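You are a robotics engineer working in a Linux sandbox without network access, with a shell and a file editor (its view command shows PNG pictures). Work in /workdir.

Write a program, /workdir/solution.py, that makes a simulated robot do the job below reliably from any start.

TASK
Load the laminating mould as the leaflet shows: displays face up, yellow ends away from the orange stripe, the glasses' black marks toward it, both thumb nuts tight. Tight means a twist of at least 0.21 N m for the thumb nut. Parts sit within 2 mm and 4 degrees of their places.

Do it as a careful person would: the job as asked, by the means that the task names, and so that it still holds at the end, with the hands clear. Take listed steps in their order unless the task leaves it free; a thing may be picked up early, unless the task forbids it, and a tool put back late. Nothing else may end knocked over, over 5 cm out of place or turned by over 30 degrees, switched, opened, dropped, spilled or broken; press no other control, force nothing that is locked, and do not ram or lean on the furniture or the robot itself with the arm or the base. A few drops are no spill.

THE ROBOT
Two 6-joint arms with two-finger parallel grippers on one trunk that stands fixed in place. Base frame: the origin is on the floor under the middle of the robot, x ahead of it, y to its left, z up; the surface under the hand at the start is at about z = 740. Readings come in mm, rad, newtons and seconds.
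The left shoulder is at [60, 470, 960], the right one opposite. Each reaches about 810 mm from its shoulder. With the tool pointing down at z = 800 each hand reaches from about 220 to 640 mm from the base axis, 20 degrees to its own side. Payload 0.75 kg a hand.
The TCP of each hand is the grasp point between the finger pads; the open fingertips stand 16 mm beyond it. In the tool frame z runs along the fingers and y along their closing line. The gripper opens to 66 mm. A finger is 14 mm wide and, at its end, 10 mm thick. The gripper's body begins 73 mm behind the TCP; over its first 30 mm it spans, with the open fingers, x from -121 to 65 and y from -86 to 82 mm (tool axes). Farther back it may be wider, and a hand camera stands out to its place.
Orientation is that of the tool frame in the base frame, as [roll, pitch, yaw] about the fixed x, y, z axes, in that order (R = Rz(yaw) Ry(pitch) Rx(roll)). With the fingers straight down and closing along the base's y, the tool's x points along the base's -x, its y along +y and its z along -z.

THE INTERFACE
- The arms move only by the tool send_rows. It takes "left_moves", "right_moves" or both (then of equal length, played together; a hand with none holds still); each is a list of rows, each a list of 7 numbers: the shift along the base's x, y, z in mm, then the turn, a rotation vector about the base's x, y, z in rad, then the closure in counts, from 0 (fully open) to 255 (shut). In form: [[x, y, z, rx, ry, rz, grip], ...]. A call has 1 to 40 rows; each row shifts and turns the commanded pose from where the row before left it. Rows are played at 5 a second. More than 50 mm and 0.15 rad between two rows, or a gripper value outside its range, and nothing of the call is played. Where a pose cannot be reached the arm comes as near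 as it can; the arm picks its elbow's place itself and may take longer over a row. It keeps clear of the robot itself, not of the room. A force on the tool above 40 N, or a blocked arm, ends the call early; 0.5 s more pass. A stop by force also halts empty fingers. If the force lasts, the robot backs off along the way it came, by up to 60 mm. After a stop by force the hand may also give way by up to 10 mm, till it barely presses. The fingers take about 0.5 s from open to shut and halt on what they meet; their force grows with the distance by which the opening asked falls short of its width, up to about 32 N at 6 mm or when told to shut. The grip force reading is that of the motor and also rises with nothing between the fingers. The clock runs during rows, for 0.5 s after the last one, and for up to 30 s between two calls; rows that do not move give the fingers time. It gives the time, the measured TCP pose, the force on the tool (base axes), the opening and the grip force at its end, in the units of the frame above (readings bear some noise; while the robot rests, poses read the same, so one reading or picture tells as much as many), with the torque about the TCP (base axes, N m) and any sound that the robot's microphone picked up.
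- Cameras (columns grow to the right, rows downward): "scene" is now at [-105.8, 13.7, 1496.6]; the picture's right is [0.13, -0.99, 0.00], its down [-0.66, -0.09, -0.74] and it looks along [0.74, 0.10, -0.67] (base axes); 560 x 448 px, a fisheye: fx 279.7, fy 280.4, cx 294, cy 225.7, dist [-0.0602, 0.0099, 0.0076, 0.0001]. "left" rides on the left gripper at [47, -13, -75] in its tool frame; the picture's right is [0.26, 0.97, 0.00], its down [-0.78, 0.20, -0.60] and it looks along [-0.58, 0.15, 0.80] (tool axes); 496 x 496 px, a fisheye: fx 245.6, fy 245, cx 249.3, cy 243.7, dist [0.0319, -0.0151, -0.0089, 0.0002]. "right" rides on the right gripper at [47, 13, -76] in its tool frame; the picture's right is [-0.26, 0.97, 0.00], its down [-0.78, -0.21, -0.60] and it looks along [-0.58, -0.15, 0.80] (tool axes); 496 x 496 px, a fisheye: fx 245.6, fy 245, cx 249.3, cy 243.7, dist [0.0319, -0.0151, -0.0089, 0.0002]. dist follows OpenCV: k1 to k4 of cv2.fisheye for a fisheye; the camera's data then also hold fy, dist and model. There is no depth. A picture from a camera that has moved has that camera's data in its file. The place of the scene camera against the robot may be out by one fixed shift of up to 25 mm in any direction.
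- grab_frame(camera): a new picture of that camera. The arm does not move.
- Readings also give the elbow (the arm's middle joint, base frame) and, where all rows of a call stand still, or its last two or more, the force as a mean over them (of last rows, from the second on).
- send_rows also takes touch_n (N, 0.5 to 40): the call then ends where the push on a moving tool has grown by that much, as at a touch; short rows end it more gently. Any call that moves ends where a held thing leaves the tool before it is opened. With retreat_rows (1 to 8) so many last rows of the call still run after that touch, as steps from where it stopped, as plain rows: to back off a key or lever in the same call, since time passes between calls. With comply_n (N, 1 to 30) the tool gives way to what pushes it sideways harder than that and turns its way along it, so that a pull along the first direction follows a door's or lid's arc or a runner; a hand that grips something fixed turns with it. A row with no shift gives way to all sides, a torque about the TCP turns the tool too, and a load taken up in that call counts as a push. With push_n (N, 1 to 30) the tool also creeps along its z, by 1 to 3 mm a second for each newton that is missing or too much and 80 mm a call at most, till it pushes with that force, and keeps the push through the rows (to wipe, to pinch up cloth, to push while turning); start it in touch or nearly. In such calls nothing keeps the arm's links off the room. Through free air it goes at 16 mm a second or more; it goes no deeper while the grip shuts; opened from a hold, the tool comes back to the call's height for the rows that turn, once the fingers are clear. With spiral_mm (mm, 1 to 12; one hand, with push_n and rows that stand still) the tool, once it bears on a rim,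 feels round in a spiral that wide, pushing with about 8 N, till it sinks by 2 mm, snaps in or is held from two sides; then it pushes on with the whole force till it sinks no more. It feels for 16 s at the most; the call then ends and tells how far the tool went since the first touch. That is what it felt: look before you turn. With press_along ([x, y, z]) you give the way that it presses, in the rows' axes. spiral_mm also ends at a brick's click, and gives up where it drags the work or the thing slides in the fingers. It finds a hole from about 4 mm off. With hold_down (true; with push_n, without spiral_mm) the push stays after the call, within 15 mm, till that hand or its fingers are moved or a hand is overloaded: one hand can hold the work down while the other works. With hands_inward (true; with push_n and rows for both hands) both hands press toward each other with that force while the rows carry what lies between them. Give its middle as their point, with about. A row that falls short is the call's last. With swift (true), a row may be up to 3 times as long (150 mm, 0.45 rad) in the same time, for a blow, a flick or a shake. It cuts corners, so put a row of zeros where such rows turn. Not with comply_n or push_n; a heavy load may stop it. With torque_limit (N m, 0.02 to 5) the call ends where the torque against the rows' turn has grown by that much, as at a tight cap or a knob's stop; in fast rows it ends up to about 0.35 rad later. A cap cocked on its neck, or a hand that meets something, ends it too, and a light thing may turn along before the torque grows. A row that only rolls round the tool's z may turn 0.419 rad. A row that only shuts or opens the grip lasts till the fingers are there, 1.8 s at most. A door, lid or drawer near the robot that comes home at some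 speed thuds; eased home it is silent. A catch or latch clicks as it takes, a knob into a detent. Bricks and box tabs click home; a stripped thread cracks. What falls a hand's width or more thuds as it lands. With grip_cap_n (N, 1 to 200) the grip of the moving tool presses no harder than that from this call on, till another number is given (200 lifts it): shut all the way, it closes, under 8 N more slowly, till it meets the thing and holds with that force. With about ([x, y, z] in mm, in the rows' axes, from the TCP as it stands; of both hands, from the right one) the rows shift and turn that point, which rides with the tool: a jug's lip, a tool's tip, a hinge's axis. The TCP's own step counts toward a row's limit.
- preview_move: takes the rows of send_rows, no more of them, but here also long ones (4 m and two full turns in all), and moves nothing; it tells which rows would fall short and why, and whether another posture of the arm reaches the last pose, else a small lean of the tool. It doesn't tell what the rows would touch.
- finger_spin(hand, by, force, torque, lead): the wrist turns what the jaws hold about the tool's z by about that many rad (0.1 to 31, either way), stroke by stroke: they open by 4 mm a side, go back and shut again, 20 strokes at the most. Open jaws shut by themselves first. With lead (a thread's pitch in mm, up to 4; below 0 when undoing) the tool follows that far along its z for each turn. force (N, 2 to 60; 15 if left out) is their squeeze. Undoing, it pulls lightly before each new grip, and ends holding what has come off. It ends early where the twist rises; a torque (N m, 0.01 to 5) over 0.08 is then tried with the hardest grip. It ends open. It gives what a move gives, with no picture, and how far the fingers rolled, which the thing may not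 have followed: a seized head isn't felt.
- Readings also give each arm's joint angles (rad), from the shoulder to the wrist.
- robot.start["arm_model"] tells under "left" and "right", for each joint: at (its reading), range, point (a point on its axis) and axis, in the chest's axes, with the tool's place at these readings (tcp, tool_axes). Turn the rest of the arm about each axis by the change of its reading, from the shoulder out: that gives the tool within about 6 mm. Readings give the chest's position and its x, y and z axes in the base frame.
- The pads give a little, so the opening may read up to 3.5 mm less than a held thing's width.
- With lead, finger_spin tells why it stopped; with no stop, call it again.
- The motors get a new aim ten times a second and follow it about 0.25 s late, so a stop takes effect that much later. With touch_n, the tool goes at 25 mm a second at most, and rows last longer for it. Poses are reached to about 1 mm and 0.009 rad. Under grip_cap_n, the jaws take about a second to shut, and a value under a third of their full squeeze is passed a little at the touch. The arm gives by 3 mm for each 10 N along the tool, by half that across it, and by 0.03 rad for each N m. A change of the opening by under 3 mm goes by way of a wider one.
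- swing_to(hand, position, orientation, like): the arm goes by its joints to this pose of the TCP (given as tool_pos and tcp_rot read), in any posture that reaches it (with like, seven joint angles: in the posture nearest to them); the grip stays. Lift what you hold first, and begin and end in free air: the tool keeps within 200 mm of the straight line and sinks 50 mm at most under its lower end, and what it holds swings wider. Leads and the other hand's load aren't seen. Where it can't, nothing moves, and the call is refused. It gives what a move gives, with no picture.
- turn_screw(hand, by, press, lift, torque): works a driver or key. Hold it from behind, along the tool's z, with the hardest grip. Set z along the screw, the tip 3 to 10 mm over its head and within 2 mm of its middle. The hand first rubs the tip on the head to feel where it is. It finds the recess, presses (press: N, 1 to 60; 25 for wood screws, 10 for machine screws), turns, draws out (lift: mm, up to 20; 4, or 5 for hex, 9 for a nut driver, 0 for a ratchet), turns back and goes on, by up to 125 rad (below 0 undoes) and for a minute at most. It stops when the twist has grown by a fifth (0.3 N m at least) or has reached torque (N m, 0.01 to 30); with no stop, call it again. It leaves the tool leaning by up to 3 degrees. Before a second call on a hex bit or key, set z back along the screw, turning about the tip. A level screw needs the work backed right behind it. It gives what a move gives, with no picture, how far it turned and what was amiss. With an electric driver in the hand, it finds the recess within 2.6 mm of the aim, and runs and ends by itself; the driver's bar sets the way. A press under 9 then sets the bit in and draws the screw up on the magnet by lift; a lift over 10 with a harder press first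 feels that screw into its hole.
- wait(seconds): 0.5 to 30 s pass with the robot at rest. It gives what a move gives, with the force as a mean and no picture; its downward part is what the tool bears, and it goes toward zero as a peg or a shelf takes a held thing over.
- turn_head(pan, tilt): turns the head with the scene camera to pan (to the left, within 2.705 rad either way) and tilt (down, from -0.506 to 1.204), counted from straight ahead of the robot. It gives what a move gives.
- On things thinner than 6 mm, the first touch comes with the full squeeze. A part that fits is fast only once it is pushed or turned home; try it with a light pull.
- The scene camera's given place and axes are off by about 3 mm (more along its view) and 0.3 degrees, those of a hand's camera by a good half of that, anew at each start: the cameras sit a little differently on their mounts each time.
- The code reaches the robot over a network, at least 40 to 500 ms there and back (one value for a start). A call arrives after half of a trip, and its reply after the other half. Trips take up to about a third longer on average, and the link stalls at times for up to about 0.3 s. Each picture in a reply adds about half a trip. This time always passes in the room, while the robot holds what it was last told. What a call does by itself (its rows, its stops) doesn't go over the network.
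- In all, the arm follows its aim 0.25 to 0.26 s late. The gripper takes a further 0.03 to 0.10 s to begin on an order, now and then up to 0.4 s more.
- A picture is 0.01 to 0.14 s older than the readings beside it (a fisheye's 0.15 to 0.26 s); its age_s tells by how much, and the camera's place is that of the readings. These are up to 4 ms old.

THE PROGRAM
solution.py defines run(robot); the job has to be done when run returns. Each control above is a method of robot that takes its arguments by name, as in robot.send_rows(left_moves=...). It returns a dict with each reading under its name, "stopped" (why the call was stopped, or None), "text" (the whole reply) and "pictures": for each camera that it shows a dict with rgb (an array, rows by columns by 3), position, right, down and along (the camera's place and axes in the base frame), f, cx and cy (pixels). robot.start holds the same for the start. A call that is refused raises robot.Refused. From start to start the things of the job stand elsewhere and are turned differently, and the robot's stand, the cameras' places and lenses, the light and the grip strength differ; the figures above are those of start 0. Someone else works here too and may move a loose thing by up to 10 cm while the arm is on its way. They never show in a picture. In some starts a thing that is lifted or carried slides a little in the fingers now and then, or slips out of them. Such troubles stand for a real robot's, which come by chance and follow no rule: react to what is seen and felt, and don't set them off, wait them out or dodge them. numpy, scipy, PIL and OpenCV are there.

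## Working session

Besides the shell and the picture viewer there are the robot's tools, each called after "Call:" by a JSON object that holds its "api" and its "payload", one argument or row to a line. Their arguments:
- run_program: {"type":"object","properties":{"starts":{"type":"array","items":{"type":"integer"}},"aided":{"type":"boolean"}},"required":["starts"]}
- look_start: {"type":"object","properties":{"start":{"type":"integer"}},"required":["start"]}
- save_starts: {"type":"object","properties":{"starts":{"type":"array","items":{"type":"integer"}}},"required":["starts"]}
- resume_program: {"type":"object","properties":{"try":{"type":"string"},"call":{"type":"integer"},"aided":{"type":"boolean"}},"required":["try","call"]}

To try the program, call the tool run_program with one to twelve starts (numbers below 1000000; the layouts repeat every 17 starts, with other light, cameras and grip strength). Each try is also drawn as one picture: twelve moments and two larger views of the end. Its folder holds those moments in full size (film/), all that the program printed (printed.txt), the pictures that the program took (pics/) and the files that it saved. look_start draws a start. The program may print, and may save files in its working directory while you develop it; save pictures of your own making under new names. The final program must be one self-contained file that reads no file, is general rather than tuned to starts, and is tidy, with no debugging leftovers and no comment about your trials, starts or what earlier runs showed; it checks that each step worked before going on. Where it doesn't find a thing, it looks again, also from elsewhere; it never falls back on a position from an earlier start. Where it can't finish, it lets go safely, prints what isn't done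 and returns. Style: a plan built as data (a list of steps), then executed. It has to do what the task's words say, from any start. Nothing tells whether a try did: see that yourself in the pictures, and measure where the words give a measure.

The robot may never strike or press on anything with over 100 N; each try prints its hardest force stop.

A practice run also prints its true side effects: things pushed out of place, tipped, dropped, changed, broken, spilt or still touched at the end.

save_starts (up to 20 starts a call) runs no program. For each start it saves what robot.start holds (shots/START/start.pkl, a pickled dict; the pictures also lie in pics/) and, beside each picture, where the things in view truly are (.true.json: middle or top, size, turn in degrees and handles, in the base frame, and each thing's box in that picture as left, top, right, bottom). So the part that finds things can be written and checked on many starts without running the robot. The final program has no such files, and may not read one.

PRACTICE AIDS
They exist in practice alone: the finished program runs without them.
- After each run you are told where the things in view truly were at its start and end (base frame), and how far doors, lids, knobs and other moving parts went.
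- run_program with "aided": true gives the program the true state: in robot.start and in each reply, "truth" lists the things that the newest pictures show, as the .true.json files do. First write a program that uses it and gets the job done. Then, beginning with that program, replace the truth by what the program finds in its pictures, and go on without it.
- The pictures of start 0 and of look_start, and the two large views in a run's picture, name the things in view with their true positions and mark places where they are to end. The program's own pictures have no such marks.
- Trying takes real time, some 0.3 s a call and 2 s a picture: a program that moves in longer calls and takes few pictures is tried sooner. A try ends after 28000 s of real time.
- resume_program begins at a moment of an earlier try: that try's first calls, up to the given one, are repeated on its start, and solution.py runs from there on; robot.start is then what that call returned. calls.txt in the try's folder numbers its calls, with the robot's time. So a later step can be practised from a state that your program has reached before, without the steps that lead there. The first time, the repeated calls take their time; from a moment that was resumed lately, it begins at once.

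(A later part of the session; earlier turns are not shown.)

```bash
cd /workdir && cat src/80_handling* 
```

```text
# ---------------------------------------------------------------- taking, drawing along and putting down

def recognise(bench, view, thing, least=0.5):
    """Tells whether a picture shows the thing at its place or close by."""
    if bench.sight(view, thing, least)[1]:
        return True
    if thing.carrier in bench.arms:
        thing.loosen([8, 1, 8], [3, 12, 3])
    else:
        thing.loosen(*(([5, 5, 0.1], [0.03, 0.03, 2]) if thing.kind.big and thing.carrier is None else ([5, 5, 3], [5, 5, 6])))
    return bench.sight(view, thing, least + 0.08)[1]


def look_at(bench, arm, thing):
    """Sees a thing from where the hand is or else from a better place, and gives that picture."""
    view, earlier = arm.picture(), [arm.q]
    while not recognise(bench, view, thing):
        if len(earlier) == 3:
            raise Lost(thing)
        view = bench.view_of(arm, apply(thing.T, thing.shape.corners), 150 + thing.shape.radius / 2, 240 + thing.shape.radius / 2, earlier)
        earlier.append(arm.q)
    return view


def inspect(bench, arm, thing, tool):
    """Looks at a thing and what lies about it, from above the pose in which the hand is to work on it."""
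    bench.travel(arm, arm.solve(shift(z=60) @ tool))
    view = look_at(bench, arm, thing)
    for other in bench.neighbours(thing) + bench.all(REST) * (thing.kind in SHEETS):
        bench.sight(view, other)
    if thing.kind in SHEETS:
        stack(bench, [view], thing)
        bench.lay(thing)
    thing.fresh = True


def hover(bench, arm, thing, tool, gap):
    """Brings the fingertips just over a pose that is given in a thing's frame. Gives their height, or None if the thing lies otherwise than planned."""
    planned = thing.T
    height = 7 - bench.ground().over(planned @ tool, np.r_[both_fingers(FINGERTIP, gap), both_fingers(FINGERTIP, 0)], 6)
    bench.travel(arm, arm.solve(shift(z=height) @ planned @ tool))
    arm.settle(shift(z=height) @ thing.T @ tool, 2.0, 1)
    seen = recognise(bench, arm.picture(), thing)
    if not seen or norm(between(planned, thing.T) * [1, 1, 1, 60, 60, 60]) > 5:
        thing.fresh, thing.misses = False, thing.misses + (not seen)
        return None
    if gap < OPEN:
        arm.jaws(gap, 3)
    note('settled', arm.settle(shift(z=height) @ thing.T @ tool, 1.3))
    return height


def stir(bench, thing):
    """Takes note that a thing is being moved, and that those it touches may move too."""
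    for other in bench.neighbours(thing):
        other.fresh = False
        other.loosen(*(([3, 3, 1.5], [2, 2, 3]) if thing in other.under else ([0.7, 0.7, 0], [0, 0, 0.7])))
    bench.uncover(thing)
    thing.fresh = False


def holding(arm):
    return -4.5 < arm.gap - arm.hold.width < 3.5


def let_go(bench, arm, gap, height):
    """Opens the jaws and lifts the hand clear."""
    arm.jaws(gap, 4)
    if arm.load:
        arm.load.hand_to(None)
    arm.load = None
    arm.follow(arm.line(shift(z=height) @ arm.T), 10)
    if gap < OPEN:
        arm.jaws(OPEN, 3)


def watch_load(bench, arm):
    """Makes sure that the hand still holds its load, and sees how that sits in the fingers. Gives the picture."""
    thing = arm.load
    if arm.gap < arm.hold.width / 2:
        raise Lost(thing)
    view = arm.picture()
    thing.loosen([0.7, 0.1, 0.7], [0.4 if thing.kind in SHEETS else 0.1, 1.2, 0.1])
    if not recognise(bench, view, thing, 0.38):
        thing.misses += 1
        raise Trouble(f"the {thing.kind.name} is not seen in the hand") if thing.misses < 4 else Lost(thing)
    return view


def see_mould(bench, view):
    """Tells whether a picture shows the mould, or the plate on it, where it should be."""
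    marks = [thing for thing in bench.all(PLATE) if thing.carrier is bench.mould] + [bench.mould]
    for loose in (False, True):
        if loose:
            bench.mould.loosen([5, 5, 0.05], [0.02, 0.02, 2])
        if any([bench.sight(view, mark, 0.4 + 0.08 * loose)[1] for mark in marks]):
            return True
    return False


def take(bench, leg):
    arm, thing, hold, grip = leg.arm, leg.thing, leg.hold, GRIPS[leg.thing.kind]
    height = hover(bench, arm, thing, hold.before, hold.gap)
    if height is None:
        return
    arm.follow(arm.line(shift(z=-grip.press) @ thing.T @ hold.before), 6, free=not grip.press)
    note('down', between(thing.T @ hold.before, arm.T) * D6, arm.reply[arm.hand + '_ft_force'])
    arm.jaws(0, 6, grip_cap_n=grip.force)
    note('closed', arm.gap, arm.reply[arm.hand + '_grip_force'], between(thing.T @ hold.before, arm.T) * D6)
    arm.hold = hold
    if not holding(arm):
        thing.loosen([4, 4, 1], [1, 1, 5])
        thing.fresh, thing.misses = False, thing.misses + 1
        let_go(bench, arm, hold.gap, height + 10)
        raise Trouble(f"the fingers missed the {thing.kind.name}")
    stir(bench, thing)
    height = max(height, 4 - bench.ground(thing).over(thing.T, skin(thing.shape), 4))
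    thing.hand_to(arm)
    thing.put(inv(hold.after), 0.1, 0.1)
    thing.loosen([2 + 10 * norm(between(hold.before, hold.after)[3:]), 0.5, 2], [2.5, 3, 1.5] if thing.kind in SHEETS else [0.5, 3, 0.5])
    arm.load = thing
    arm.follow(arm.line(shift(z=height + 8) @ arm.T), 6)
    watch_load(bench, arm)
    note('in hand', arm.gap, between(inv(hold.after), thing.local) * D6, thing.ends)


def shove(bench, move):
    arm, thing = move.arm, move.thing
    height = hover(bench, arm, thing, move.tools[0], move.gap)
    if height is None:
        return
    tools = shift(z=-3.5) @ thing.T @ move.tools
    arm.follow(arm.line(tools[0]), 4, free=False)
    note('pressed', between(tools[0], arm.T) * D6, arm.reply[arm.hand + '_ft_force'])
    arm.follow(arm.solve(tools), 6, free=False)
    note('drawn', between(tools[-1], arm.T) * D6, arm.reply[arm.hand + '_ft_force'])
    stir(bench, thing)
    doubt = 3 + 0.15 * norm(move.to[:2, 3])
    thing.put(thing.T @ move.to, [doubt, doubt, 3], [4, 4, 4 + 0.3 * np.degrees(abs(yaw_of(move.to)))])
    thing.shoves += 1
    for rest in bench.all(REST):
        rest.loosen([2, 2, 0], [0, 0, 0.5])
    let_go(bench, arm, move.gap, 50)
    planned = thing.T
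    view = look_at(bench, arm, thing)
    note('shoved', between(planned, thing.T) * D6)
    for other in overlapping(bench, thing):
        other.under.append(thing)


def misplaced(thing, T):
    """How far the underside of a thing is from the pose T, at the worst: to the side, and in height."""
    under = skin(thing.shape)
    off = apply(inv(T) @ thing.T, under) - under
    note('off', between(T, thing.T) * D6, norm(off[:, :2]).max(), off[:, 2].min(), off[:, 2].max())
    return norm(off[:, :2]).max(), np.abs(off[:, 2]).max()


def feel_for_stud(arm):
    """Presses a nut lightly on the end of its stud, feels round till it sinks, and takes the strain off the arm."""
    arm.stay(3, push_n=5, spiral_mm=5)
    note('spiral', arm.reply['text'].split('\n')[-1], arm.reply[arm.hand + '_ft_force'])
    arm.stay(8, comply_n=1)
    note('complied', arm.reply[arm.hand + '_ft_force'])


def lower(bench, leg):
    """Brings the load down to where it can be let go. Gives its place, in the mould's frame,
    or None if the load has slid in the fingers and the carry has to be planned anew."""
    arm, thing, mould, grip = leg.arm, leg.thing, bench.mould, GRIPS[leg.thing.kind]
    on_mould = norm(leg.to[:2, 3] - mould.T[:2, 3]) < 140
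    place, held, ground = inv(mould.T) @ leg.to, thing.local, bench.ground()

    def aim(height):
        return shift(z=height) @ (mould.T @ place if on_mould else leg.to) @ inv(thing.local)

    def slid():
        return norm(between(held, thing.local) * [1, 1, 1, 60, 60, 60]) > 7

    height = max(4 - ground.over(leg.to, skin(thing.shape), 4), 8)
    drop = max(grip.drop if leg.final else 1.5, 0.5 - ground.over(aim(0), both_fingers(FINGERTIP, arm.gap - 3), 0))
    for back in (0, 50):
        bench.travel(arm, arm.solve(shift(*back * unit(aim(0)[:3, 0] * [-1, -1, 0])) @ aim(height + 4 + back / 2)))
        view = watch_load(bench, arm)
        for rest in bench.all(REST) * (not on_mould):
            bench.sight(view, rest)
        if not on_mould or see_mould(bench, view):
            break
    else:
        raise Lost(mould)
    lead = np.zeros(3)
    for attempt in range(6):
        if slid():
            return None
        off = arm.settle(aim(height), 1.0 if leg.final else 2.5)
        note('settled', off)
        if off > 4:
            continue
        arm.follow(arm.line(shift(*lead) @ aim(drop)), 4, free=False)
        if leg.final and thing.kind is NUT and (inv(aim(0)) @ arm.T)[2, 3] < -1.7:
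            feel_for_stud(arm)
        view = watch_load(bench, arm)
        if on_mould:
            see_mould(bench, view)
        aside, above = misplaced(thing, aim(drop) @ thing.local)
        note('lowered', drop, arm.reply[arm.hand + '_ft_force'])
        if not leg.final or aside < grip.aside and above < grip.above:
            return place
        lead += 0.6 * np.clip((aim(drop) - arm.T)[:3, 3], -3, 3)
        arm.follow(arm.line(aim(height + 2)), 4)
    raise Trouble(f"the {thing.kind.name} did not go in")


def put(bench, leg):
    arm, thing, grip = leg.arm, leg.thing, GRIPS[leg.thing.kind]
    place = lower(bench, leg)
    if place is None:
        return
    let_go(bench, arm, min(grip.release - grip.width + arm.hold.width, OPEN), 50)
    if leg.final:
        thing.hand_to(bench.mould)
        thing.put(place, [1.5, 1.5, 2], [1.5, 1.5, 2 + 10 * (thing.kind is NUT)])
        thing.hand_to(None)
    else:
        thing.put(leg.to, *(([2, 2, 1], [1.5, 1.5, 3]) if thing.kind in SHEETS else ([2, 2, 0.3], [0.3, 0.3, 3])))
    thing.misses = thing.shoves = 0
    view = look_at(bench, arm, thing)
    if leg.final:
        see_mould(bench, view)
        if thing.kind is NUT:
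            place = place @ flat(0, 0, 0, yaw_of(inv(bench.mould.T @ place) @ thing.T))
        aside, above = misplaced(thing, bench.mould.T @ place)
        if aside > 2.2 or above > 2.8:
            raise Trouble(f"the {thing.kind.name} is not seated")
        thing.hand_to(bench.mould)
        bench.belief.measure(bench.mould.frame, thing.frame, place, spread([0.5, 0.5, 0.3], [0.2, 0.2, 0.4]))


# ---------------------------------------------------------------- tightening a nut

def grasp_nut(bench, nut):
    """Closes an upright hand on a nut that sits on its stud, with the wrist wound back. Gives that arm."""
    def tool(height):
        return tool_at(nut.T[:3, 3] + [0, 0, 6 + height], 0, 0)

    def posture(height):
        return np.r_[arm.solve(tool(height))[:5], arm.linkage.high[5] - 0.07]

    arm = min(bench.arms, key=lambda arm: norm(arm.linkage.shoulder - nut.T[:3, 3]))
    if norm((arm.T - tool(0))[:3, 3]) > 25:
        bench.travel(arm, posture(16))
    else:
        arm.follow([np.r_[posture(16)[:5], arm.q[5]], posture(16)], 49)
    bench.mould.loosen([1, 1, 0], [0, 0, 0.5])
    view = arm.picture()
    if not see_mould(bench, view):
        raise Lost(bench.mould)
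    nut.loosen([0.3, 0.3, 0.7], [0.3, 0.3, 15])
    if not recognise(bench, view, nut, 0.4):
        raise Lost(nut)
    arm.follow(posture(0), 6)
    off = arm.settle(arm.pose_at(posture(0)), 1.5)
    note('nut', nut.local[:3, 3], bench.mould.T[:2, 3], np.degrees(yaw_of(bench.mould.T)), 'settled', off)
    if off > 4:
        raise Trouble("the hand does not get to the thumb nut")
    arm.jaws(0, 6, grip_cap_n=40)
    note('closed', arm.gap, (inv(nut.T) @ arm.T)[:3, 3], arm.reply[arm.hand + '_ft_force'], arm.twist)
    if abs(arm.gap - 28) > 4:
        arm.jaws(OPEN, 4)
        raise Trouble("the fingers missed the thumb nut")
    return arm


def stroke(bench, nut):
    """Turns a nut by one sweep of the wrist, slowly once it is nearly home."""
    arm = grasp_nut(bench, nut)
    before = arm.q[5]
    free = arm.roll(before - arm.linkage.low[5] - 0.07, 0.145 if nut.screwed < 30 else 0.04, PITCH, torque_limit=0.25 if nut.screwed < 30 else 0.12)
    nut.screwed += before - arm.q[5]
    note('rolled', before - arm.q[5], nut.screwed, (inv(nut.T) @ arm.T)[:3, 3], arm.gap, arm.reply[arm.hand + '_ft_force'], arm.twist, arm.reply['stopped'])
    if not free:
        nut.tight = finish(bench, arm, nut)
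    arm.jaws(OPEN, 4)
    nut.local[2, 3] = max(nut.local[2, 3] - PITCH * (before - arm.q[5]) / (2 * np.pi), HOME)
```

```bash
cd /workdir && cat src/85_job* src/50_arm*
```

```text
# ---------------------------------------------------------------- the job

@dataclass
class Step:
    """What is to be done to all things of one kind. A place lists, in the mould's frame, the poses that are right for it."""
    text: str
    work: callable          # makes one move toward it, and tells whether it is all done
    kind: Kind
    places: list = ()


def open_places(bench, step):
    done = [thing.local[:2, 3] for thing in bench.all(step.kind) if thing.carrier is bench.mould]
    return [place for place in step.places if all(norm(place[0, :2, 3] - at) > 10 for at in done)]


def choose(bench, step):
    """The thing to load next and its place: the easiest pair of the best sharing out."""
    things, places = [thing for thing in bench.all(step.kind) if thing.carrier is not bench.mould], open_places(bench, step)
    risks = np.zeros((len(things), len(places)))
    for row, thing in zip(risks, things):
        routes = Routes(bench, thing, *bench.covers(thing))
        legs = [routes.best(bench.mould.T @ place) for place in places]
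        row[:] = [leg.risk if leg else 12 for leg in legs]

    def order(pair):
        thing = things[pair[0]]
        on_mould = thing.carrier is not None or norm(thing.T[:2, 3] - bench.mould.T[:2, 3]) < 130
        return risks[pair] + 20 * len(bench.covers(thing)) - 100 * on_mould

    i, j = min(zip(*linear_sum_assignment(risks)), key=order)
    return things[i], places[j]


def advance(bench, thing, place):
    """Makes one move toward getting a thing to its place."""
    def goals(other):
        places = [place] if other is thing else next(step.places for step in PLAN if step.kind is other.kind)
        return bench.mould.T @ np.concatenate(places)

    held = [arm.load for arm in bench.arms if arm.load]
    first = (held + [other for other in [thing] + bench.covers(thing) if not other.under] + [thing])[0]
    move = next_move(bench, first, goals, first is not thing)
    note('MOVE', describe(move) if move else None)
    if move is None:
        arm = min(bench.arms, key=lambda arm: norm(arm.linkage.shoulder - first.T[:3, 3]))
        if not held:
            bench.view_of(arm, apply(first.T, first.shape.corners), 150, 240)
            look_at(bench, arm, first)
        raise Trouble(f"no hand gets at the {first.kind.name}")
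    if held:
        put(bench, move)
    elif not move.thing.fresh:
        inspect(bench, move.arm, move.thing, move.thing.T @ (move.tools[0] if isinstance(move, Shove) else move.hold.before))
    else:
        (shove if isinstance(move, Shove) else take)(bench, move)


def load(bench, step):
    """Puts the things in their places."""
    if not open_places(bench, step):
        return True
    if all(thing.carrier is bench.mould for thing in bench.all(step.kind)):
        seek(bench, step.kind, bench.mould.T)
    if bench.task is None or bench.task[0] not in bench.things or bench.task[0].carrier is bench.mould:
        bench.task = choose(bench, step)
    advance(bench, *bench.task)
    return False


def tighten(bench, step):
    """Turns the nuts down their studs till they are tight."""
    loose = [nut for nut in bench.all(step.kind) if not nut.tight]
    if loose:
        stroke(bench, loose[0])
    return not loose


def in_bays(z, *turns):
    return [np.array([flat(x, 0, z, turn) for turn in turns]) for x in (-BAY, BAY)]


PLAN = [
    Step("set the end guides on their pins, arms inward", load, GUIDE,
         [np.array([flat(x, y, DECK, np.pi * (y > 0))]) for x in (-BAY, BAY) for y in (PIN_Y, -PIN_Y)]),
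    Step("lay a pad in each bay", load, PAD, in_bays(BED, 0, np.pi)),
    Step("lay the displays on the pads, yellow ends away from the stripe", load, DISPLAY, in_bays(BED + 4, 0)),
    Step("lay the glasses on the displays, black marks toward the stripe", load, GLASS, in_bays(BED + 6, 0)),
    Step("set the press plate over the studs", load, PLATE, [np.array([flat(0, 0, BED + 7, turn) for turn in (0, np.pi)])]),
    Step("set a thumb nut on each stud", load, NUT,
         [np.array([flat(x, 0, THREAD, turn) for turn in np.arange(12) * np.pi / 6]) for x in (-STUD_X, STUD_X)]),
    Step("tighten both thumb nuts", tighten, NUT),
]


def seek(bench, kind, last):
    """Looks for the missing things of a kind: first about the pose where one last was, then all over the table."""
    near = last[:2, 3]
    for low, high in ((np.maximum(near - 150, LOW), np.minimum(near + 150, HIGH)), (LOW, HIGH)):
        views = bench.survey(low, high) + ([bench.overview(0, 0.8)] if kind.big else [])
        if discover(bench, views, [kind], low, high):
            return
    raise Trouble(f"a {kind.name} is not to be found")


def recover(bench, thing):
    """Finds a thing again that was moved or has slipped out of the fingers."""
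    if thing is bench.mould:
        find_mould(bench)
        return
    last, arm = thing.T, thing.carrier
    bench.forget(thing)
    if arm in bench.arms:
        arm.load = None
        let_go(bench, arm, OPEN, 30)
    seek(bench, thing.kind, last)


def carry_out(bench, step):
    """Does one step of the plan; a trouble leads to a new look and a new try."""
    troubles, lost = 0, None
    for _ in range(40 * step.kind.count):
        try:
            if lost:
                thing, lost = lost, None
                recover(bench, thing)
            if step.work(bench, step):
                return
        except Trouble as trouble:
            note('TROUBLE', trouble)
            troubles, lost = troubles + 1, trouble.thing if isinstance(trouble, Lost) else None
            if troubles > 10:
                raise
    raise Trouble("it took too many moves")


def run(robot):
    bench, left = Bench(robot), list(PLAN)
    try:
        take_stock(bench)
        while left:
            carry_out(bench, left[0])
            left.pop(0)
    except Trouble as trouble:
        print(f"Stopped: {trouble}. Not done:", "; ".join(step.text for step in left))
    for arm in bench.arms:
        bench.travel(arm, arm.parked)

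# ---------------------------------------------------------------- driving an arm

class Servo:
    """Learns how far the command has to lead the joints, for their sag and their friction."""

    def __init__(self, linkage, q):
        self.linkage = linkage
        self.sag = -np.array([0, 3.2, 3.0, 12.0, 10.0, 0]) / 1000
        self.band = np.array([5.3, 12.5, 6.2, 2.6, 2.3, 5.3]) / 1000
        self.aim = self.command(q, 0)
        self.cov = np.diag(np.r_[np.zeros(6), 0.3 * self.sag, 0.2 * self.band + 0.0005] ** 2)
        self.doubt(4.0)

    def doubt(self, mm):
        self.cov[:6, :6] += spread(mm, mm / 7)

    def command(self, q, ways):
        """The pose to ask for, so that the joints get to q, each moving its way (-1, 0 or 1)."""
        c = np.clip(q + self.sag * self.linkage.weight(q) + self.band * ways, self.linkage.low, self.linkage.high - 0.004)
        return self.linkage.tool(c)

    def learn(self, aim, q, ways):
        """Compares the joints with the command that led them there."""
        weight, c = self.linkage.weight(q), self.linkage.solve(aim)
        axes = np.eye(6)
        axes[:3, :3] = aim[:3, :3].T
        joints = np.linalg.solve(self.linkage.jacobian(c), axes)
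        H = np.c_[-joints, np.diag(weight), np.diag(ways)]
        miss = c - q - self.sag * weight - self.band * ways
        noise = np.diag(np.where(ways == 0, self.band + 0.001, 0.0013) ** 2) + joints @ spread(0.6, 0.14) @ joints.T
        if miss @ np.linalg.solve(H @ self.cov @ H.T + noise, miss) > 20:
            self.doubt(3.0)
        gain = self.cov @ H.T @ np.linalg.inv(H @ self.cov @ H.T + noise)
        self.cov -= gain @ H @ self.cov
        d = gain @ miss
        self.aim = pose(self.aim[:3, :3] @ rot(d[3:6]), self.aim[:3, 3] + d[:3])
        self.sag, self.band = self.sag + d[6:12], np.maximum(self.band + d[12:], 0.001)


class Arm:
    """One arm with its hand and camera. Poses are true ones, postures are readings."""

    PLAY = np.diag((np.array([0.8, 0.8, 1.0, 1.5, 1.5, 1.5]) / 1000) ** 2)

    def __init__(self, robot, hand, belief):
        self.robot, self.hand, self.belief = robot, hand, belief
        start = robot.start
        self.linkage = Linkage(start["arm_model"][hand], np.round(np.array(start["chest position"]), -1))
        self.read(start)
        self.servo = Servo(self.linkage, self.q)
        self.grip, self.load, self.hold = 0, None, None
        side = np.sign(self.linkage.shoulder[1])
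        self.parked = self.linkage.solve(pose(rot((0, 0, 0.5 * side)) @ DOWN, self.linkage.shoulder + [210, 130 * side, 60]))
        self.lens = View(start["pictures"][hand])
        self.eye = inv(self.linkage.tool(self.q)) @ self.lens.T
        # The errors: each joint's offset, its play just now, its give under the arm's weight; the camera's mount.
        self.error = np.zeros((3, 6))
        deviations = np.r_[[0.02, 0.02, 0.02, 0.04, 0.04, 0.04], np.zeros(6), [0, 0.001, 0.001, 0.01, 0.01, 0], [1.8, 1.8, 2.5], [0.005] * 3]
        belief.enrol(self, np.diag(deviations ** 2))
        belief.reset(self.slot[6:12], self.PLAY)
        self.find_fingers(self.lens)
        mask_gripper(self.lens, self.eye, OPEN)

    def correct(self, d):
        self.error += d[:18].reshape(3, 6)
        self.eye = self.eye @ nudge(d[18:])

    def read(self, reply):
        self.q = self.linkage.angles(reply[self.hand + "_joint angles"])
        self.gap = reply[self.hand + "_finger_gap"]
        self.twist = reply[self.hand + "_moment"] @ self.linkage.tool(self.q)[:3, 2]
        self.reply = reply

    def bias(self, q):
        return self.error[0] + self.error[2] * self.linkage.weight(q)

    def pose_at(self, q):
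        return self.linkage.tool(q + self.bias(q))

    def solve(self, T):
        q = self.linkage.solve(T)
        return q - self.bias(q)

    def frame(self, earlier=None):
        """The tool's frame now, or in an earlier posture."""
        q, play = (self.q, 1) if earlier is None or earlier is self.q else (earlier, 0)
        q = q + self.bias(q) + play * self.error[1]
        J, joints = np.zeros((6, len(self.belief.cov))), self.linkage.jacobian(q)
        J[:, self.slot[:18]] = np.c_[joints, play * joints, joints * self.linkage.weight(q)]
        return self.linkage.tool(q), J

    def camera(self, earlier=None):
        return self.belief.step(self.frame(earlier), self.eye, self.slot[18:])

    @property
    def T(self):
        return self.frame()[0]

    def load_points(self):
        """The outside of what the hand holds, in the tool frame."""
        return apply(self.load.local, skin(self.load.shape)) if self.load else None

    def find_fingers(self, view):
        """Learns how the camera sits on the hand from the fingers in its picture."""
        T, _, cov = self.belief.relative(self.camera, self.frame)
        found = fit(view, finger_lines(self.gap), T, cov + spread(0.3, 0.3))
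        if found and found.share > 0.3:
            self.belief.learn(self.camera, self.frame, found.T, found.info, spread(0.3, 0.3))

    def picture(self):
        view = View(self.robot.grab_frame(camera=self.hand)["pictures"][self.hand], functools.partial(self.camera, self.q))
        mask_gripper(view, self.eye, self.gap)
        return view

    def send(self, aims, grips, **options):
        """Plays commanded poses. Tells whether all of them were played."""
        rows = []
        for aim, grip in zip(aims, grips):
            step = np.r_[aim[:3, 3] - self.servo.aim[:3, 3], rotvec(aim[:3, :3] @ self.servo.aim[:3, :3].T)]
            parts = int(max(norm(step[:3]) / 49, norm(step[3:]) / 0.148)) + 1
            rows += [[*(step / parts).tolist(), int(grip)]] * parts
            self.servo.aim, self.grip = aim, grip
        for first in range(0, len(rows), 40):
            self.take(self.robot.send_rows(**{self.hand + "_moves": rows[first:first + 40]}, **options))
            if self.reply["stopped"] or "out of reach" in self.reply["text"]:
                self.lose_aim()
                if self.load and "left the tool" in self.reply["text"]:
                    raise Lost(self.load)
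                return False
        return True

    def take(self, reply):
        before = self.q
        self.read(reply)
        moved = np.flatnonzero(np.abs(self.q - before) > 0.002)
        self.error[1, moved] = 0
        self.belief.reset(self.slot[6 + moved], self.PLAY[np.ix_(moved, moved)])
        self.servo.doubt(min(1.0, 0.1 + 1.5 * np.abs(self.q - before).max()))

    def lose_aim(self):
        self.servo.aim = self.linkage.tool(self.q)
        self.servo.doubt(6.0)

    def follow(self, path, pace, free=True):
        """Moves through the postures, at pace mm a row at the most and gently at both ends."""
        path = np.vstack([self.q, path])
        tools = self.linkage.tool(path)
        steps = np.maximum(norm(np.diff(tools[:, :3, 3], axis=0)), 330 * norm(np.diff(tools[:, :3, :3], axis=0)).max(1))
        run = np.r_[0, np.cumsum(steps + 1e-6)]
        marks, stride = [0.0], 0.0
        while marks[-1] < run[-1]:
            stride = min(pace, 2.2 * stride + 6, 0.6 * (run[-1] - marks[-1]) + 1.5)
            marks.append(marks[-1] + stride)
        path = np.array([np.interp(marks, run, joint) for joint in path.T]).T
        recent = path[1:] - path[np.maximum(np.arange(len(path) - 1) - 2, 0)]
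        ahead = path[np.minimum(np.arange(1, len(path)) + 2, len(path) - 1)] - path[:-1]
        ways = np.where(np.abs(ahead) > 0.004, np.sign(ahead), np.sign(recent) * (np.abs(recent) > 0.0012))
        aims = list(self.servo.command(path[1:], ways))
        lead = aims[-1]
        aims += [lead, self.servo.command(path[-1], 0)] if free else [lead]
        before = self.q
        played = self.send(aims, [self.grip] * len(aims))
        if played and free:
            self.servo.learn(lead, self.q, ways[-1] * (np.abs(self.q - before) > 0.001))
        return played

    def line(self, T):
        """Postures along the straight way to a pose."""
        start = self.pose_at(self.q)
        d = between(start, T)
        count = int(max(norm(d[:3]) / 5, norm(d[3:]) / 0.03)) + 1
        return self.solve(np.array([start @ nudge(d * (k + 1) / count) for k in range(count)]))

    def settle(self, T, within=1.0, tries=2):
        """Brings the tool to a pose close by. Gives how far off it stays (mm; height and turn count less)."""
        for attempt in range(tries + 1):
            off = np.hypot(norm((self.T - T)[:3, 3] * [1, 1, 0.25]), 40 * norm(between(self.T, T)[3:]))
            if off < within or attempt == tries:
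                return off
            self.follow(self.line(T) - self.error[1], 12)

    def roll(self, angle, step, lead, **options):
        """Turns the hand about its axis, step rad a row, and advances by lead mm for each turn. Tells whether it got there."""
        angles = np.linspace(0, angle, int(angle / step) + 2)[1:]
        aims = [self.servo.aim @ flat(0, 0, lead * a / (2 * np.pi), a) for a in angles]
        return self.send(aims, [self.grip] * len(aims), **options)

    def stay(self, rows, **options):
        """Lets the robot move the tool by feel, after which its aim is no longer known."""
        self.send([self.servo.aim] * rows, [self.grip] * rows, **options)
        self.lose_aim()

    def jaws(self, gap, rows=2, **options):
        grip = round(255 * (1 - np.clip(gap / OPEN, 0, 1)))
        self.send([self.servo.aim] * rows, [grip] * rows, **options)


class Head:
    """The scene camera, whose place is out by one shift."""

    def __init__(self, robot, belief):
        self.robot, self.belief, self.error = robot, belief, np.zeros(6)
        belief.enrol(self, spread(13, 0.3))

    def correct(self, d):
        self.error += d

    def camera(self, T):
        J = np.zeros((6, len(self.belief.cov)))
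        J[:, self.slot] = np.eye(6)
        J[:3, self.slot[:3]] = T[:3, :3].T
        return shift(*self.error[:3]) @ T @ pose(rot(self.error[3:])), J

    def picture(self, pan, tilt):
        self.robot.turn_head(pan=pan, tilt=tilt)
        self.robot.wait(seconds=0.5)
        view = View(self.robot.grab_frame(camera="scene")["pictures"]["scene"])
        view.camera = functools.partial(self.camera, view.T)
        return view
```

```bash
cd /workdir && cat src/10_math.py src/20_solids.py src/25_parts.py src/30_view.py src/32_fingers.py
```

```text
import copy
import functools
import itertools
from dataclasses import dataclass, field

import cv2
import numpy as np
from scipy.optimize import linear_sum_assignment
from scipy.spatial.transform import Rotation

TABLE, OPEN = 740.0, 66.0
LOW, HIGH = np.array([240.0, -520.0]), np.array([760.0, 560.0])     # corners of the table's working part
BACK = np.array([600.0, -900.0]), np.array([900.0, 600.0])          # those of the part where the leaflets stand
HANDS = ("left", "right")
DOWN = np.diag([-1.0, 1.0, -1.0])


# ---------------------------------------------------------------- rigid motions

def rot(v):
    return cv2.Rodrigues(np.array(v, float))[0]


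def rotvec(R):
    return Rotation.from_matrix(R).as_rotvec()


def pose(R=None, p=(0, 0, 0)):
    T = np.eye(4)
    if R is not None:
        T[:3, :3] = R
    T[:3, 3] = p
    return T


def shift(x=0.0, y=0.0, z=0.0):
    return pose(None, (x, y, z))


def flat(x, y, z, yaw=0.0):
    return pose(rot((0, 0, yaw)), (x, y, z))


def inv(T):
    return pose(T[:3, :3].T, -T[:3, :3].T @ T[:3, 3])


def apply(T, points):
    return np.asarray(points, float) @ T[:3, :3].T + T[:3, 3]


def nudge(d):
    """The pose made of the shift d[:3] and the turn d[3:]."""
    return pose(rot(d[3:]), d[:3])


def between(A, B):
    """The d for which A @ nudge(d) is B."""
    D = inv(A) @ B
    return np.r_[D[:3, 3], rotvec(D[:3, :3])]


def adjoint(T):
    """Carries a small nudge of the frame T over to the frame in which T is given."""
    R = T[:3, :3]
    return np.block([[R, np.cross(T[:3, 3], R.T).T], [np.zeros((3, 3)), R]])


def yaw_of(T):
    return np.arctan2(T[1, 0], T[0, 0])


def tilt_of(T):
    return np.arccos(np.clip(T[2, 2], -1, 1))


def wrap(angle):
    return (angle + np.pi) % (2 * np.pi) - np.pi


def unit(v):
    return v / np.maximum(np.linalg.norm(v, axis=-1, keepdims=True), 1e-9)


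def norm(v):
    return np.linalg.norm(v, axis=-1)


def spread(mm, degrees):
    """Covariance of a pose from its standard deviations."""
    return np.diag(np.r_[np.ones(3) * mm, np.radians(np.ones(3) * degrees)] ** 2)


# ---------------------------------------------------------------- solid models

# What rises from outside to inside at an edge: any colour, or one mix of red, green and blue.
ANY, RED, BLUE, YELLOW, LIGHT, DARK = range(6)
MIXES = np.array([[0, 0, 0], [1, -1, 0], [-1.5, 0, 1.5], [0.75, 0.75, -1.5], [0.2, 0.3, 0.5], [-0.33, -0.33, -0.33]], np.float32)


def rect(x0, x1, y0, y1):
    return np.array([[x0, y0], [x1, y0], [x1, y1], [x0, y1]], float)


def disc(x, y, radius, sides=16):
    a = np.arange(sides) * 2 * np.pi / sides
    return np.c_[x + radius * np.cos(a), y + radius * np.sin(a)]


def rounded(hx, hy, radius, steps=4, x=0.0, y=0.0):
    """Outline of a rectangle with round corners, anticlockwise."""
    points = []
    for k, (sx, sy) in enumerate(((1, 1), (-1, 1), (-1, -1), (1, -1))):
        for a in (k + np.arange(steps + 1) / steps) * np.pi / 2:
            points.append([x + sx * (hx - radius) + radius * np.cos(a),
                           y + sy * (hy - radius) + radius * np.sin(a)])
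    return np.array(points)


def at_height(outline, z):
    return np.c_[outline, np.full(len(outline), float(z))]


class Solid:
    """A convex body between two outlines. Its edges are (from, to, normal, normal, outline only, cue)."""

    def __init__(self, low, z0, z1, high=None, edges="top side foot", cue=ANY):
        a, b = at_height(low, z0), at_height(low if high is None else high, z1)
        a2, b2 = np.roll(a, -1, 0), np.roll(b, -1, 0)
        sides = unit(np.cross(b2 - a, b - a2))
        sides *= np.sign(((a - np.r_[a, b].mean(0)) * sides).sum(1))[:, None]
        up = np.array([0, 0, 1.0])
        self.points = np.r_[a, b]
        normals = np.r_[sides, [up, -up]]
        self.planes = np.c_[normals, (self.points @ normals.T).max(0)]
        self.edges = []
        for i, n in enumerate(sides):
            if "top" in edges or "rim" in edges:
                self.edges.append((b[i], b2[i], up, n, "rim" in edges, cue))
            if "foot" in edges:
                self.edges.append((a[i], a2[i], -up, n, False, cue))
            if "side" in edges:
                self.edges.append((a[i], b[i], sides[i - 1], n, sides[i - 1] @ n > 0.6, cue))


def drawn(outline, z, cue=ANY, sides=None):
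    """Edges of a mark on a level face."""
    p, up = at_height(outline, z), np.array([0, 0, 1.0])
    return [(p[i], p[(i + 1) % len(p)], up, up, False, cue) for i in sides or range(len(p))]


class Shape:
    """Solids and marks, with sample points along their edges."""

    def __init__(self, solids, marks=(), step=2.0, counts=None):
        self.solids = solids
        self.planes = np.vstack([s.planes for s in solids])
        self.starts = np.cumsum([0] + [len(s.planes) for s in solids[:-1]])
        self.corners = np.vstack([s.points for s in solids])
        self.centre = (self.corners.min(0) + self.corners.max(0)) / 2
        self.radius = norm(self.corners - self.centre).max()
        edges = [e for s in solids for e in s.edges] + list(marks)
        if not edges:
            return
        a, b, n1, n2, outline = (np.array([e[k] for e in edges]) for k in range(5))
        self.counts = np.ceil(norm(b - a) / step).astype(int) if counts is None else counts
        self.edge = np.repeat(np.arange(len(edges)), self.counts)
        t = np.concatenate([(np.arange(n) + 0.5) / n for n in self.counts])
        i = self.edge
        self.points = a[i] + t[:, None] * (b - a)[i]
        self.along = unit(b - a)[i]
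        self.length = (norm(b - a) / self.counts)[i]
        self.n1, self.n2, self.outline = n1[i], n2[i], outline[i]
        self.cue = np.array([e[5] for e in edges])[i]
        self.marked = (self.n1 * self.n2).sum(1) > 0.9999
        self.outward = unit(np.where(self.marked[:, None], np.cross(self.along, self.n1), self.n1 + self.n2))
        into1, into2 = np.cross(self.along, self.n1), np.cross(self.along, self.n2)
        into1 *= -np.sign((into1 * self.n2).sum(1))[:, None]
        into2 *= -np.sign((into2 * self.n1).sum(1))[:, None]
        covered = [self.depth(self.points + 0.2 * (n + into)) > 0 for n, into in ((self.n1, into1), (self.n2, into2))]
        beyond = [self.depth(self.points - 0.2 * (n + into)) > 0 for n, into in ((self.n1, into1), (self.n2, into2))]
        standing = self.depth(self.points + 0.2 * self.outward) > 0
        seam = (covered[0] & beyond[1] | covered[1] & beyond[0]) & ~standing
        self.real = self.marked | ~(seam | covered[0] & covered[1])
        self.hollow = standing & ~self.marked

    def depth(self, points):
        """How far each point lies inside the body (negative outside)."""
        out = points @ self.planes[:, :3].T - self.planes[:, 3]
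        return -np.maximum.reduceat(out, self.starts, axis=1).min(1)

    def hides(self, eye, points, margin=-0.1):
        """Whether the body, grown by the margin, lies between the eye and each point."""
        room = self.planes[:, 3] + margin - self.planes[:, :3] @ eye
        slope = (points - eye) @ self.planes[:, :3].T
        t = room / np.where(np.abs(slope) < 1e-9, 1e-9, slope)
        enter = np.maximum.reduceat(np.where(slope < 0, t, 0), self.starts, axis=1)
        leave = np.minimum.reduceat(np.where(slope >= 0, t, 1), self.starts, axis=1)
        return (enter < np.minimum(leave, 1)).any(1)

    def visible(self, eye):
        """Indices of the edge samples that face the eye and that the body itself does not hide."""
        sight = unit(eye - self.points)
        f1, f2 = (sight * self.n1).sum(1), (sight * self.n2).sum(1)
        facing = np.where(self.hollow, (f1 > 0) | (f2 > 0), np.where(self.outline, f1 * f2 < 0, (f1 > 0) | (f2 > 0)))
        i = np.flatnonzero(self.real & facing)
        return i[~self.hides(eye, self.points[i])]


# ---------------------------------------------------------------- the parts (mm; z = 0 is the underside)

# The mould's x runs along its long side, its y toward the orange stripe.
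DECK, BED, BAY, PIN_Y, STUD_X = 14.0, 24.0, 48.0, 70.35, 104.0
THREAD, HOME, PITCH = 49.0, 41.0, 1.25      # the heights at which a nut's thread takes and at which it is home


def mould_shape():
    solids = [Solid(rect(-119, 119, -84.2, 84.2), 3.3, DECK, cue=BLUE)]
    for side in (-1, 1):
        x = side * BAY
        solids.append(Solid(rect(x - 24.9, x + 24.9, -55.9, 55.9), DECK, BED))
        solids.append(Solid(disc(side * STUD_X, 0, 3.95), DECK, 52.5, edges="rim side foot"))
        for pin in itertools.product((x - 22, x + 22), (-PIN_Y, PIN_Y)):
            solids.append(Solid(disc(*pin, 2.95, 12), DECK, 22.5, edges="side foot"))
            solids.append(Solid(disc(*pin, 2.95, 12), 22.5, 26.5, disc(*pin, 1.2, 12), edges="side rim"))
    return Shape(solids, drawn(rect(-119, 119, 79, 84.2), DECK, YELLOW, [0]))


def guide_shape():
    """The origin lies between the two holes; the arms point along y."""
    solids = [Solid(rect(-37, 37, -7, 7.2), 0, 18.6, cue=LIGHT),
              Solid(rect(-29.4, 29.4, 2.8, 7.2), 18.6, 21.6, rect(-29.4, 29.4, 2.8, 3.55))]
    for side in (-1, 1):
        arm, ridge = (rect(*sorted((side * inner, side * 37)), 7.2, 21.1) for inner in (29.4, 31.8))
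        solids += [Solid(arm, 0, 18.6, cue=LIGHT), Solid(arm, 18.6, 21.7, ridge, cue=LIGHT)]
    return Shape(solids, drawn(disc(-22, 0, 3.43), 18.6, DARK) + drawn(disc(22, 0, 3.43), 18.6, DARK), step=1.5)


def plate_shape():
    solids = [Solid(rect(-118, 118, -62, 62), 5, 10, cue=BLUE, edges="top side"),
              Solid(rounded(9.6, 31.4, 2, 2), 10, 37.3, edges="rim foot", cue=DARK)]
    solids += [Solid(rect(x - 27, x + 27, -54, 54), 0, 5, edges="") for x in (-BAY, BAY)]
    return Shape(solids, drawn(disc(-STUD_X, 0, 4.84), 10) + drawn(disc(STUD_X, 0, 4.84), 10))


def nut_shape():
    solids = [Solid(disc(0, 0, 15, 12), 4.7, 16, cue=YELLOW), Solid(disc(0, 0, 8, 12), 0, 4.7, edges="")]
    return Shape(solids, drawn(disc(0, 0, 4.5, 12), 16, DARK), step=1.5)


def rest_shape():
    ribs = [Solid(rect(x - 16.5, x + 16.5, -45, 45), 3.5, 11) for x in 88.5 * (np.arange(6) - 2.5)]
    return Shape([Solid(rect(-258, 258, -55, 55), 0, 3.5, cue=BLUE, edges="top")] + ribs, step=3.0)


def pad_shape():
    return Shape([Solid(SHEET, 0, 4, edges="rim foot", cue=RED)], step=1.5)


def display_shape():
    """The yellow end lies toward -y."""
    marks = drawn(rounded(28, 62.3, 5.3), 2, DARK) + drawn(rect(-15.3, 15.3, -62.4, -54.8), 2, YELLOW)
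    return Shape([Solid(SHEET, 0, 2, edges="")], marks + drawn(disc(0, 55.5, 2.1, 8), 2, LIGHT), step=1.5)


def glass_shape():
    """The black mark lies toward +y."""
    marks = drawn(rect(-25.6, 25.6, -50.3, 50.5), 1, DARK) + drawn(rect(-6.7, 6.7, 55.6, 58), 1, DARK)
    return Shape([Solid(SHEET, 0, 1, edges="rim", cue=LIGHT)], marks, step=1.5)


def board_shape():
    """A leaflet board. Its foot runs along x and it leans back toward y."""
    foot = rect(-211, 211, 0, 2)
    return Shape([Solid(foot, 2, 265, foot + [0, 147], edges="top side")], drawn(foot, 2, LIGHT, [0]), step=5.0)


def swatch(x, y, z, cue, contrast, beside):
    """A mark that tells one end from the other: points on it, points beside it, and how they differ."""
    on = np.array([[u, y, z] for u in x])
    return on, on + beside, MIXES[cue] / contrast


@dataclass(eq=False)
class Kind:
    name: str
    shape: Shape
    count: int
    level: float            # the height of the edges by which it is found
    turned: tuple           # the range of turns in which it has to be sought
    mark: tuple = None      # what tells one end from the other

    @property
    def height(self):
        return self.shape.corners[:, 2].max()

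    @property
    def big(self):
        return self.shape.radius > 100

    def tracked(self):
        """The shape by which a thing is followed once it is found. A white one may be darker than what is behind it."""
        shape = copy.copy(self.shape)
        shape.cue = np.where((shape.cue == LIGHT) & (self is GUIDE), ANY, shape.cue)
        return shape


SHEET, ANY_WAY, EITHER_WAY = rounded(29, 63, 6.4), (0, 2 * np.pi), (0, np.pi)
BOARD = Kind("leaflet", board_shape(), 2, 2.0, (-1.9, -1.25))
REST = Kind("sheet rest", rest_shape(), 1, 7.0, EITHER_WAY)
MOULD = Kind("mould", mould_shape(), 1, DECK, ANY_WAY, swatch(range(-110, 111, 20), 81.6, DECK, RED, 20, (0, -12, 0)))
GUIDE = Kind("end guide", guide_shape(), 4, 18.6, ANY_WAY)
PAD = Kind("pad", pad_shape(), 2, 4.0, EITHER_WAY)
DISPLAY = Kind("display", display_shape(), 2, 2.0, ANY_WAY, swatch(range(-12, 13, 4), -58.6, 2, YELLOW, 60, (0, 9, 0)))
GLASS = Kind("glass", glass_shape(), 2, 1.0, EITHER_WAY, swatch(range(-4, 5, 2), 56.8, 1, DARK, 50, (14, 0, 0)))
PLATE = Kind("press plate", plate_shape(), 1, 10.0, EITHER_WAY)
NUT = Kind("thumb nut", nut_shape(), 2, 16.0, (0, np.pi / 6))
SHEETS = (PAD, DISPLAY, GLASS)
HALF_TURN = flat(0, 0, 0, np.pi)

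# ---------------------------------------------------------------- pictures

class Image:
    """Colours, and where they show the table and not the robot."""

    def __init__(self, rgb, clear):
        self.rgb, self.clear, self.known_ridges = rgb, clear, {}

    @property
    @functools.lru_cache(24)
    def smooth(self):
        return cv2.GaussianBlur(self.rgb.astype(np.float32), (0, 0), 0.6)

    def sample(self, pixels):
        grid = pixels.reshape(len(pixels), -1, 2).astype(np.float32)
        return cv2.remap(self.smooth, grid, None, cv2.INTER_LINEAR).reshape(pixels.shape[:-1] + (3,))

    def shows(self, pixels):
        h, w = self.clear.shape
        ij = np.rint(pixels).astype(int)
        return self.clear[np.clip(ij[..., 1], 0, h - 1), np.clip(ij[..., 0], 0, w - 1)] > 0

    def ridges(self, cue):
        """The pixels that lie on edges, with their strength and their inward direction."""
        if cue not in self.known_ridges:
            gx, gy = (cv2.Sobel(self.smooth, cv2.CV_32F, a, b) / 8 for a, b in ((1, 0), (0, 1)))
            if cue == ANY:
                xx, yy, xy = ((a * b) @ np.full(3, 1 / 3, np.float32) for a, b in ((gx, gx), (gy, gy), (gx, gy)))
                size, angle = np.sqrt(xx + yy), 0.5 * np.arctan2(2 * xy, xx - yy)
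            else:
                gx, gy = gx @ MIXES[cue], gy @ MIXES[cue]
                size, angle = np.hypot(gx, gy), np.arctan2(gy, gx)
            x, y = np.meshgrid(*(np.arange(n, dtype=np.float32) for n in size.shape[::-1]))
            ridge = (self.clear > 0) & (size > 1.2)
            for s in (1, -1):
                ridge &= size >= cv2.remap(size, x + s * np.cos(angle), y + s * np.sin(angle), cv2.INTER_LINEAR)
            self.known_ridges[cue] = np.c_[x[ridge], y[ridge]], size[ridge] ** 2 / (size[ridge] ** 2 + 4.0 ** 2), angle[ridge]
        return self.known_ridges[cue]

    def edge_maps(self, cue, corner, size, cell=1):
        """For each of 16 inward directions, how near each cell of a window lies to an edge of that direction (0 to 255)."""
        pixels, strength, angle = self.ridges(cue)
        cells = np.rint((pixels - corner) / cell).astype(int)
        inside = ((cells >= 0) & (cells < size)).all(1)
        (x, y), strength, angle = cells[inside].T, strength[inside], angle[inside] * 8 / np.pi
        count = 8 if cue == ANY else 16
        layers = np.zeros((count, size[1], size[0]), np.float32)
        for k in np.rint(angle) + np.array([[-1], [0], [1]]):
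            np.add.at(layers, (k.astype(int) % count, y, x), np.float32(strength * np.clip(2.2 - 1.57 * np.abs(angle - k), 0, 1)))
        maps = [cv2.convertScaleAbs(cv2.GaussianBlur(layer, (7, 7), 1.3), alpha=830 / cell) for layer in layers]
        return np.array(maps * (16 // count))


class View(Image):
    """One picture, with its lens. T is the camera's pose as read; camera() gives it as believed."""

    def __init__(self, picture, camera=None):
        rgb = np.asarray(picture["rgb"])
        super().__init__(rgb, np.zeros(rgb.shape[:2], np.uint8))
        self.camera = camera
        self.f = np.array([picture["f"], picture["fy"]], float)
        self.c = np.array([picture["cx"], picture["cy"]], float)
        self.k = np.array(picture["dist"], float)
        axes = np.array([picture["right"], picture["down"], picture["along"]]).T
        self.T = pose(Rotation.from_matrix(axes).as_matrix(), picture["position"])
        lit = cv2.convexHull(cv2.findNonZero(cv2.medianBlur((rgb.max(2) > 40).astype(np.uint8), 5)))
        cv2.circle(self.clear, tuple(int(v) for v in self.c), int(norm(lit[:, 0] - self.c).max()) - 4, 1, -1)
        self.clear[:3] = self.clear[-3:] = self.clear[:, :3] = self.clear[:, -3:] = 0

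    def bend(self, angle):
        a = angle * angle
        return angle * (1 + a * (self.k[0] + a * (self.k[1] + a * (self.k[2] + a * self.k[3]))))

    def project(self, points):
        """Pixels of points that are given in the camera's frame."""
        r = np.maximum(np.hypot(points[..., 0], points[..., 1]), 1e-9)
        scale = self.bend(np.minimum(np.arctan2(r, points[..., 2]), 1.45)) / r
        return points[..., :2] * scale[..., None] * self.f + self.c

    def locate(self, points):
        """Pixels of points that are given in the base frame."""
        return self.project(apply(inv(self.camera()[0]), points))

    def worth(self, points):
        """How well the picture shows each point: 0 if not at all or at a slant, more the nearer it is."""
        sights = points - self.camera()[0][:3, 3]
        return self.shows(self.locate(points)) * np.clip((-unit(sights)[:, 2] - 0.5) / 0.3, 0, 1) * 250 / norm(sights)

    def from_above(self, low, high, z, cell):
        """The level z between two corners as seen from above: columns run along x, rows along y."""
        x, y = np.meshgrid(np.arange(low[0], high[0], cell), np.arange(low[1], high[1], cell))
        pixels = self.locate(np.dstack([x, y, np.full_like(x, z)]))
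        clear = cv2.erode(self.shows(pixels).astype(np.uint8), np.ones((3, 3), np.uint8))
        return Image(cv2.remap(self.rgb, pixels.astype(np.float32), None, cv2.INTER_LINEAR), clear)

    def shadows(self, things, low, size, z, cell):
        """Where things appear in such a view from above."""
        mask, eye = np.zeros(size, np.uint8), self.camera()[0][:3, 3]
        for thing in things:
            sights = apply(thing.T, thing.shape.corners) - eye
            shadow = (eye + sights * (z - eye[2]) / np.minimum(sights[:, 2:], -20))[:, :2]
            cv2.fillConvexPoly(mask, cv2.convexHull(np.rint((shadow - low) / cell).astype(np.int32)), 1)
        return cv2.dilate(mask, np.ones((3, 3), np.uint8)) > 0

# ---------------------------------------------------------------- the gripper

# One finger in the tool frame, y counted outward from its half of the opening.
TIP_FRONT, TIP_BACK = np.array([9.3, 0.5, 18.1]), np.array([-0.7, 0.1, 17.0])
ROOT_BACK, RIDGE_FRONT = np.array([-26.2, 7.1, -53.6]), np.array([17.4, 20.8, -24.8])
FINGER_PARTS = [
    np.array([TIP_FRONT, TIP_BACK, TIP_FRONT + [0, 1, 0], TIP_BACK + [0, 1.5, 0], RIDGE_FRONT, ROOT_BACK,
              [18, 4, -25], [19, 26, -34], [19, 5, -54], [19, 28, -54], [-25, 28, -54], [-25, 7, -58]]),
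    np.array([[19 + 10.5 * np.cos(a), y, -47 + 10.5 * np.sin(a)] for a in np.arange(12) * np.pi / 6 for y in (6, 28)]),
    np.array(list(itertools.product((-20, 19.5), (6.5, 31), (-73, -52))), float),
]


def on_finger(points, side, gap):
    return points * [1, side, 1] + [0, side * gap / 2, 0]


def mask_gripper(view, eye, gap):
    """Takes the gripper out of a hand camera's picture; eye is the camera's pose in the tool frame."""
    covered = np.zeros_like(view.clear)
    for part in FINGER_PARTS:
        pairs = np.array(list(itertools.combinations(part, 2)))
        for side in (1, -1):
            cloud = pairs[:, :1] + np.linspace(0, 1, 7)[:, None] * (pairs[:, 1:] - pairs[:, :1])
            pixels = view.project(apply(inv(eye), on_finger(cloud.reshape(-1, 3), side, gap)))
            cv2.fillConvexPoly(covered, cv2.convexHull(np.rint(pixels).astype(np.int32)), 1)
    a = np.linspace(0.5, 1.5, 40) * np.pi
    rail = view.project(np.c_[np.cos(a), np.sin(a), np.full(40, 0.05)] @ eye[:3, :3])
    cv2.fillPoly(covered, [np.rint(np.r_[rail, rail[::-1] + [0, 900]]).astype(np.int32)], 1)
    view.clear[cv2.dilate(covered, np.ones((9, 9), np.uint8)) > 0] = 0


def finger_lines(gap):
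    """The sharp edges of both fingers, as a shape in the tool frame."""
    marks = []
    for side in (1, -1):
        for a, b, t0, t1 in ((TIP_FRONT, TIP_BACK, 0.2, 0.8), (TIP_BACK, ROOT_BACK, 0.03, 0.9), (TIP_FRONT, RIDGE_FRONT, 0.05, 0.75)):
            ends = on_finger(np.array([a + t0 * (b - a), a + t1 * (b - a)]), side, gap)
            facing = unit(np.array([47, 0, -75]) - ends[0])
            marks.append((*ends, facing, facing, False, ANY))
    return Shape([Solid(rect(-1, 1, -1, 1), -300, -299, edges="")], marks, step=1.0)
```

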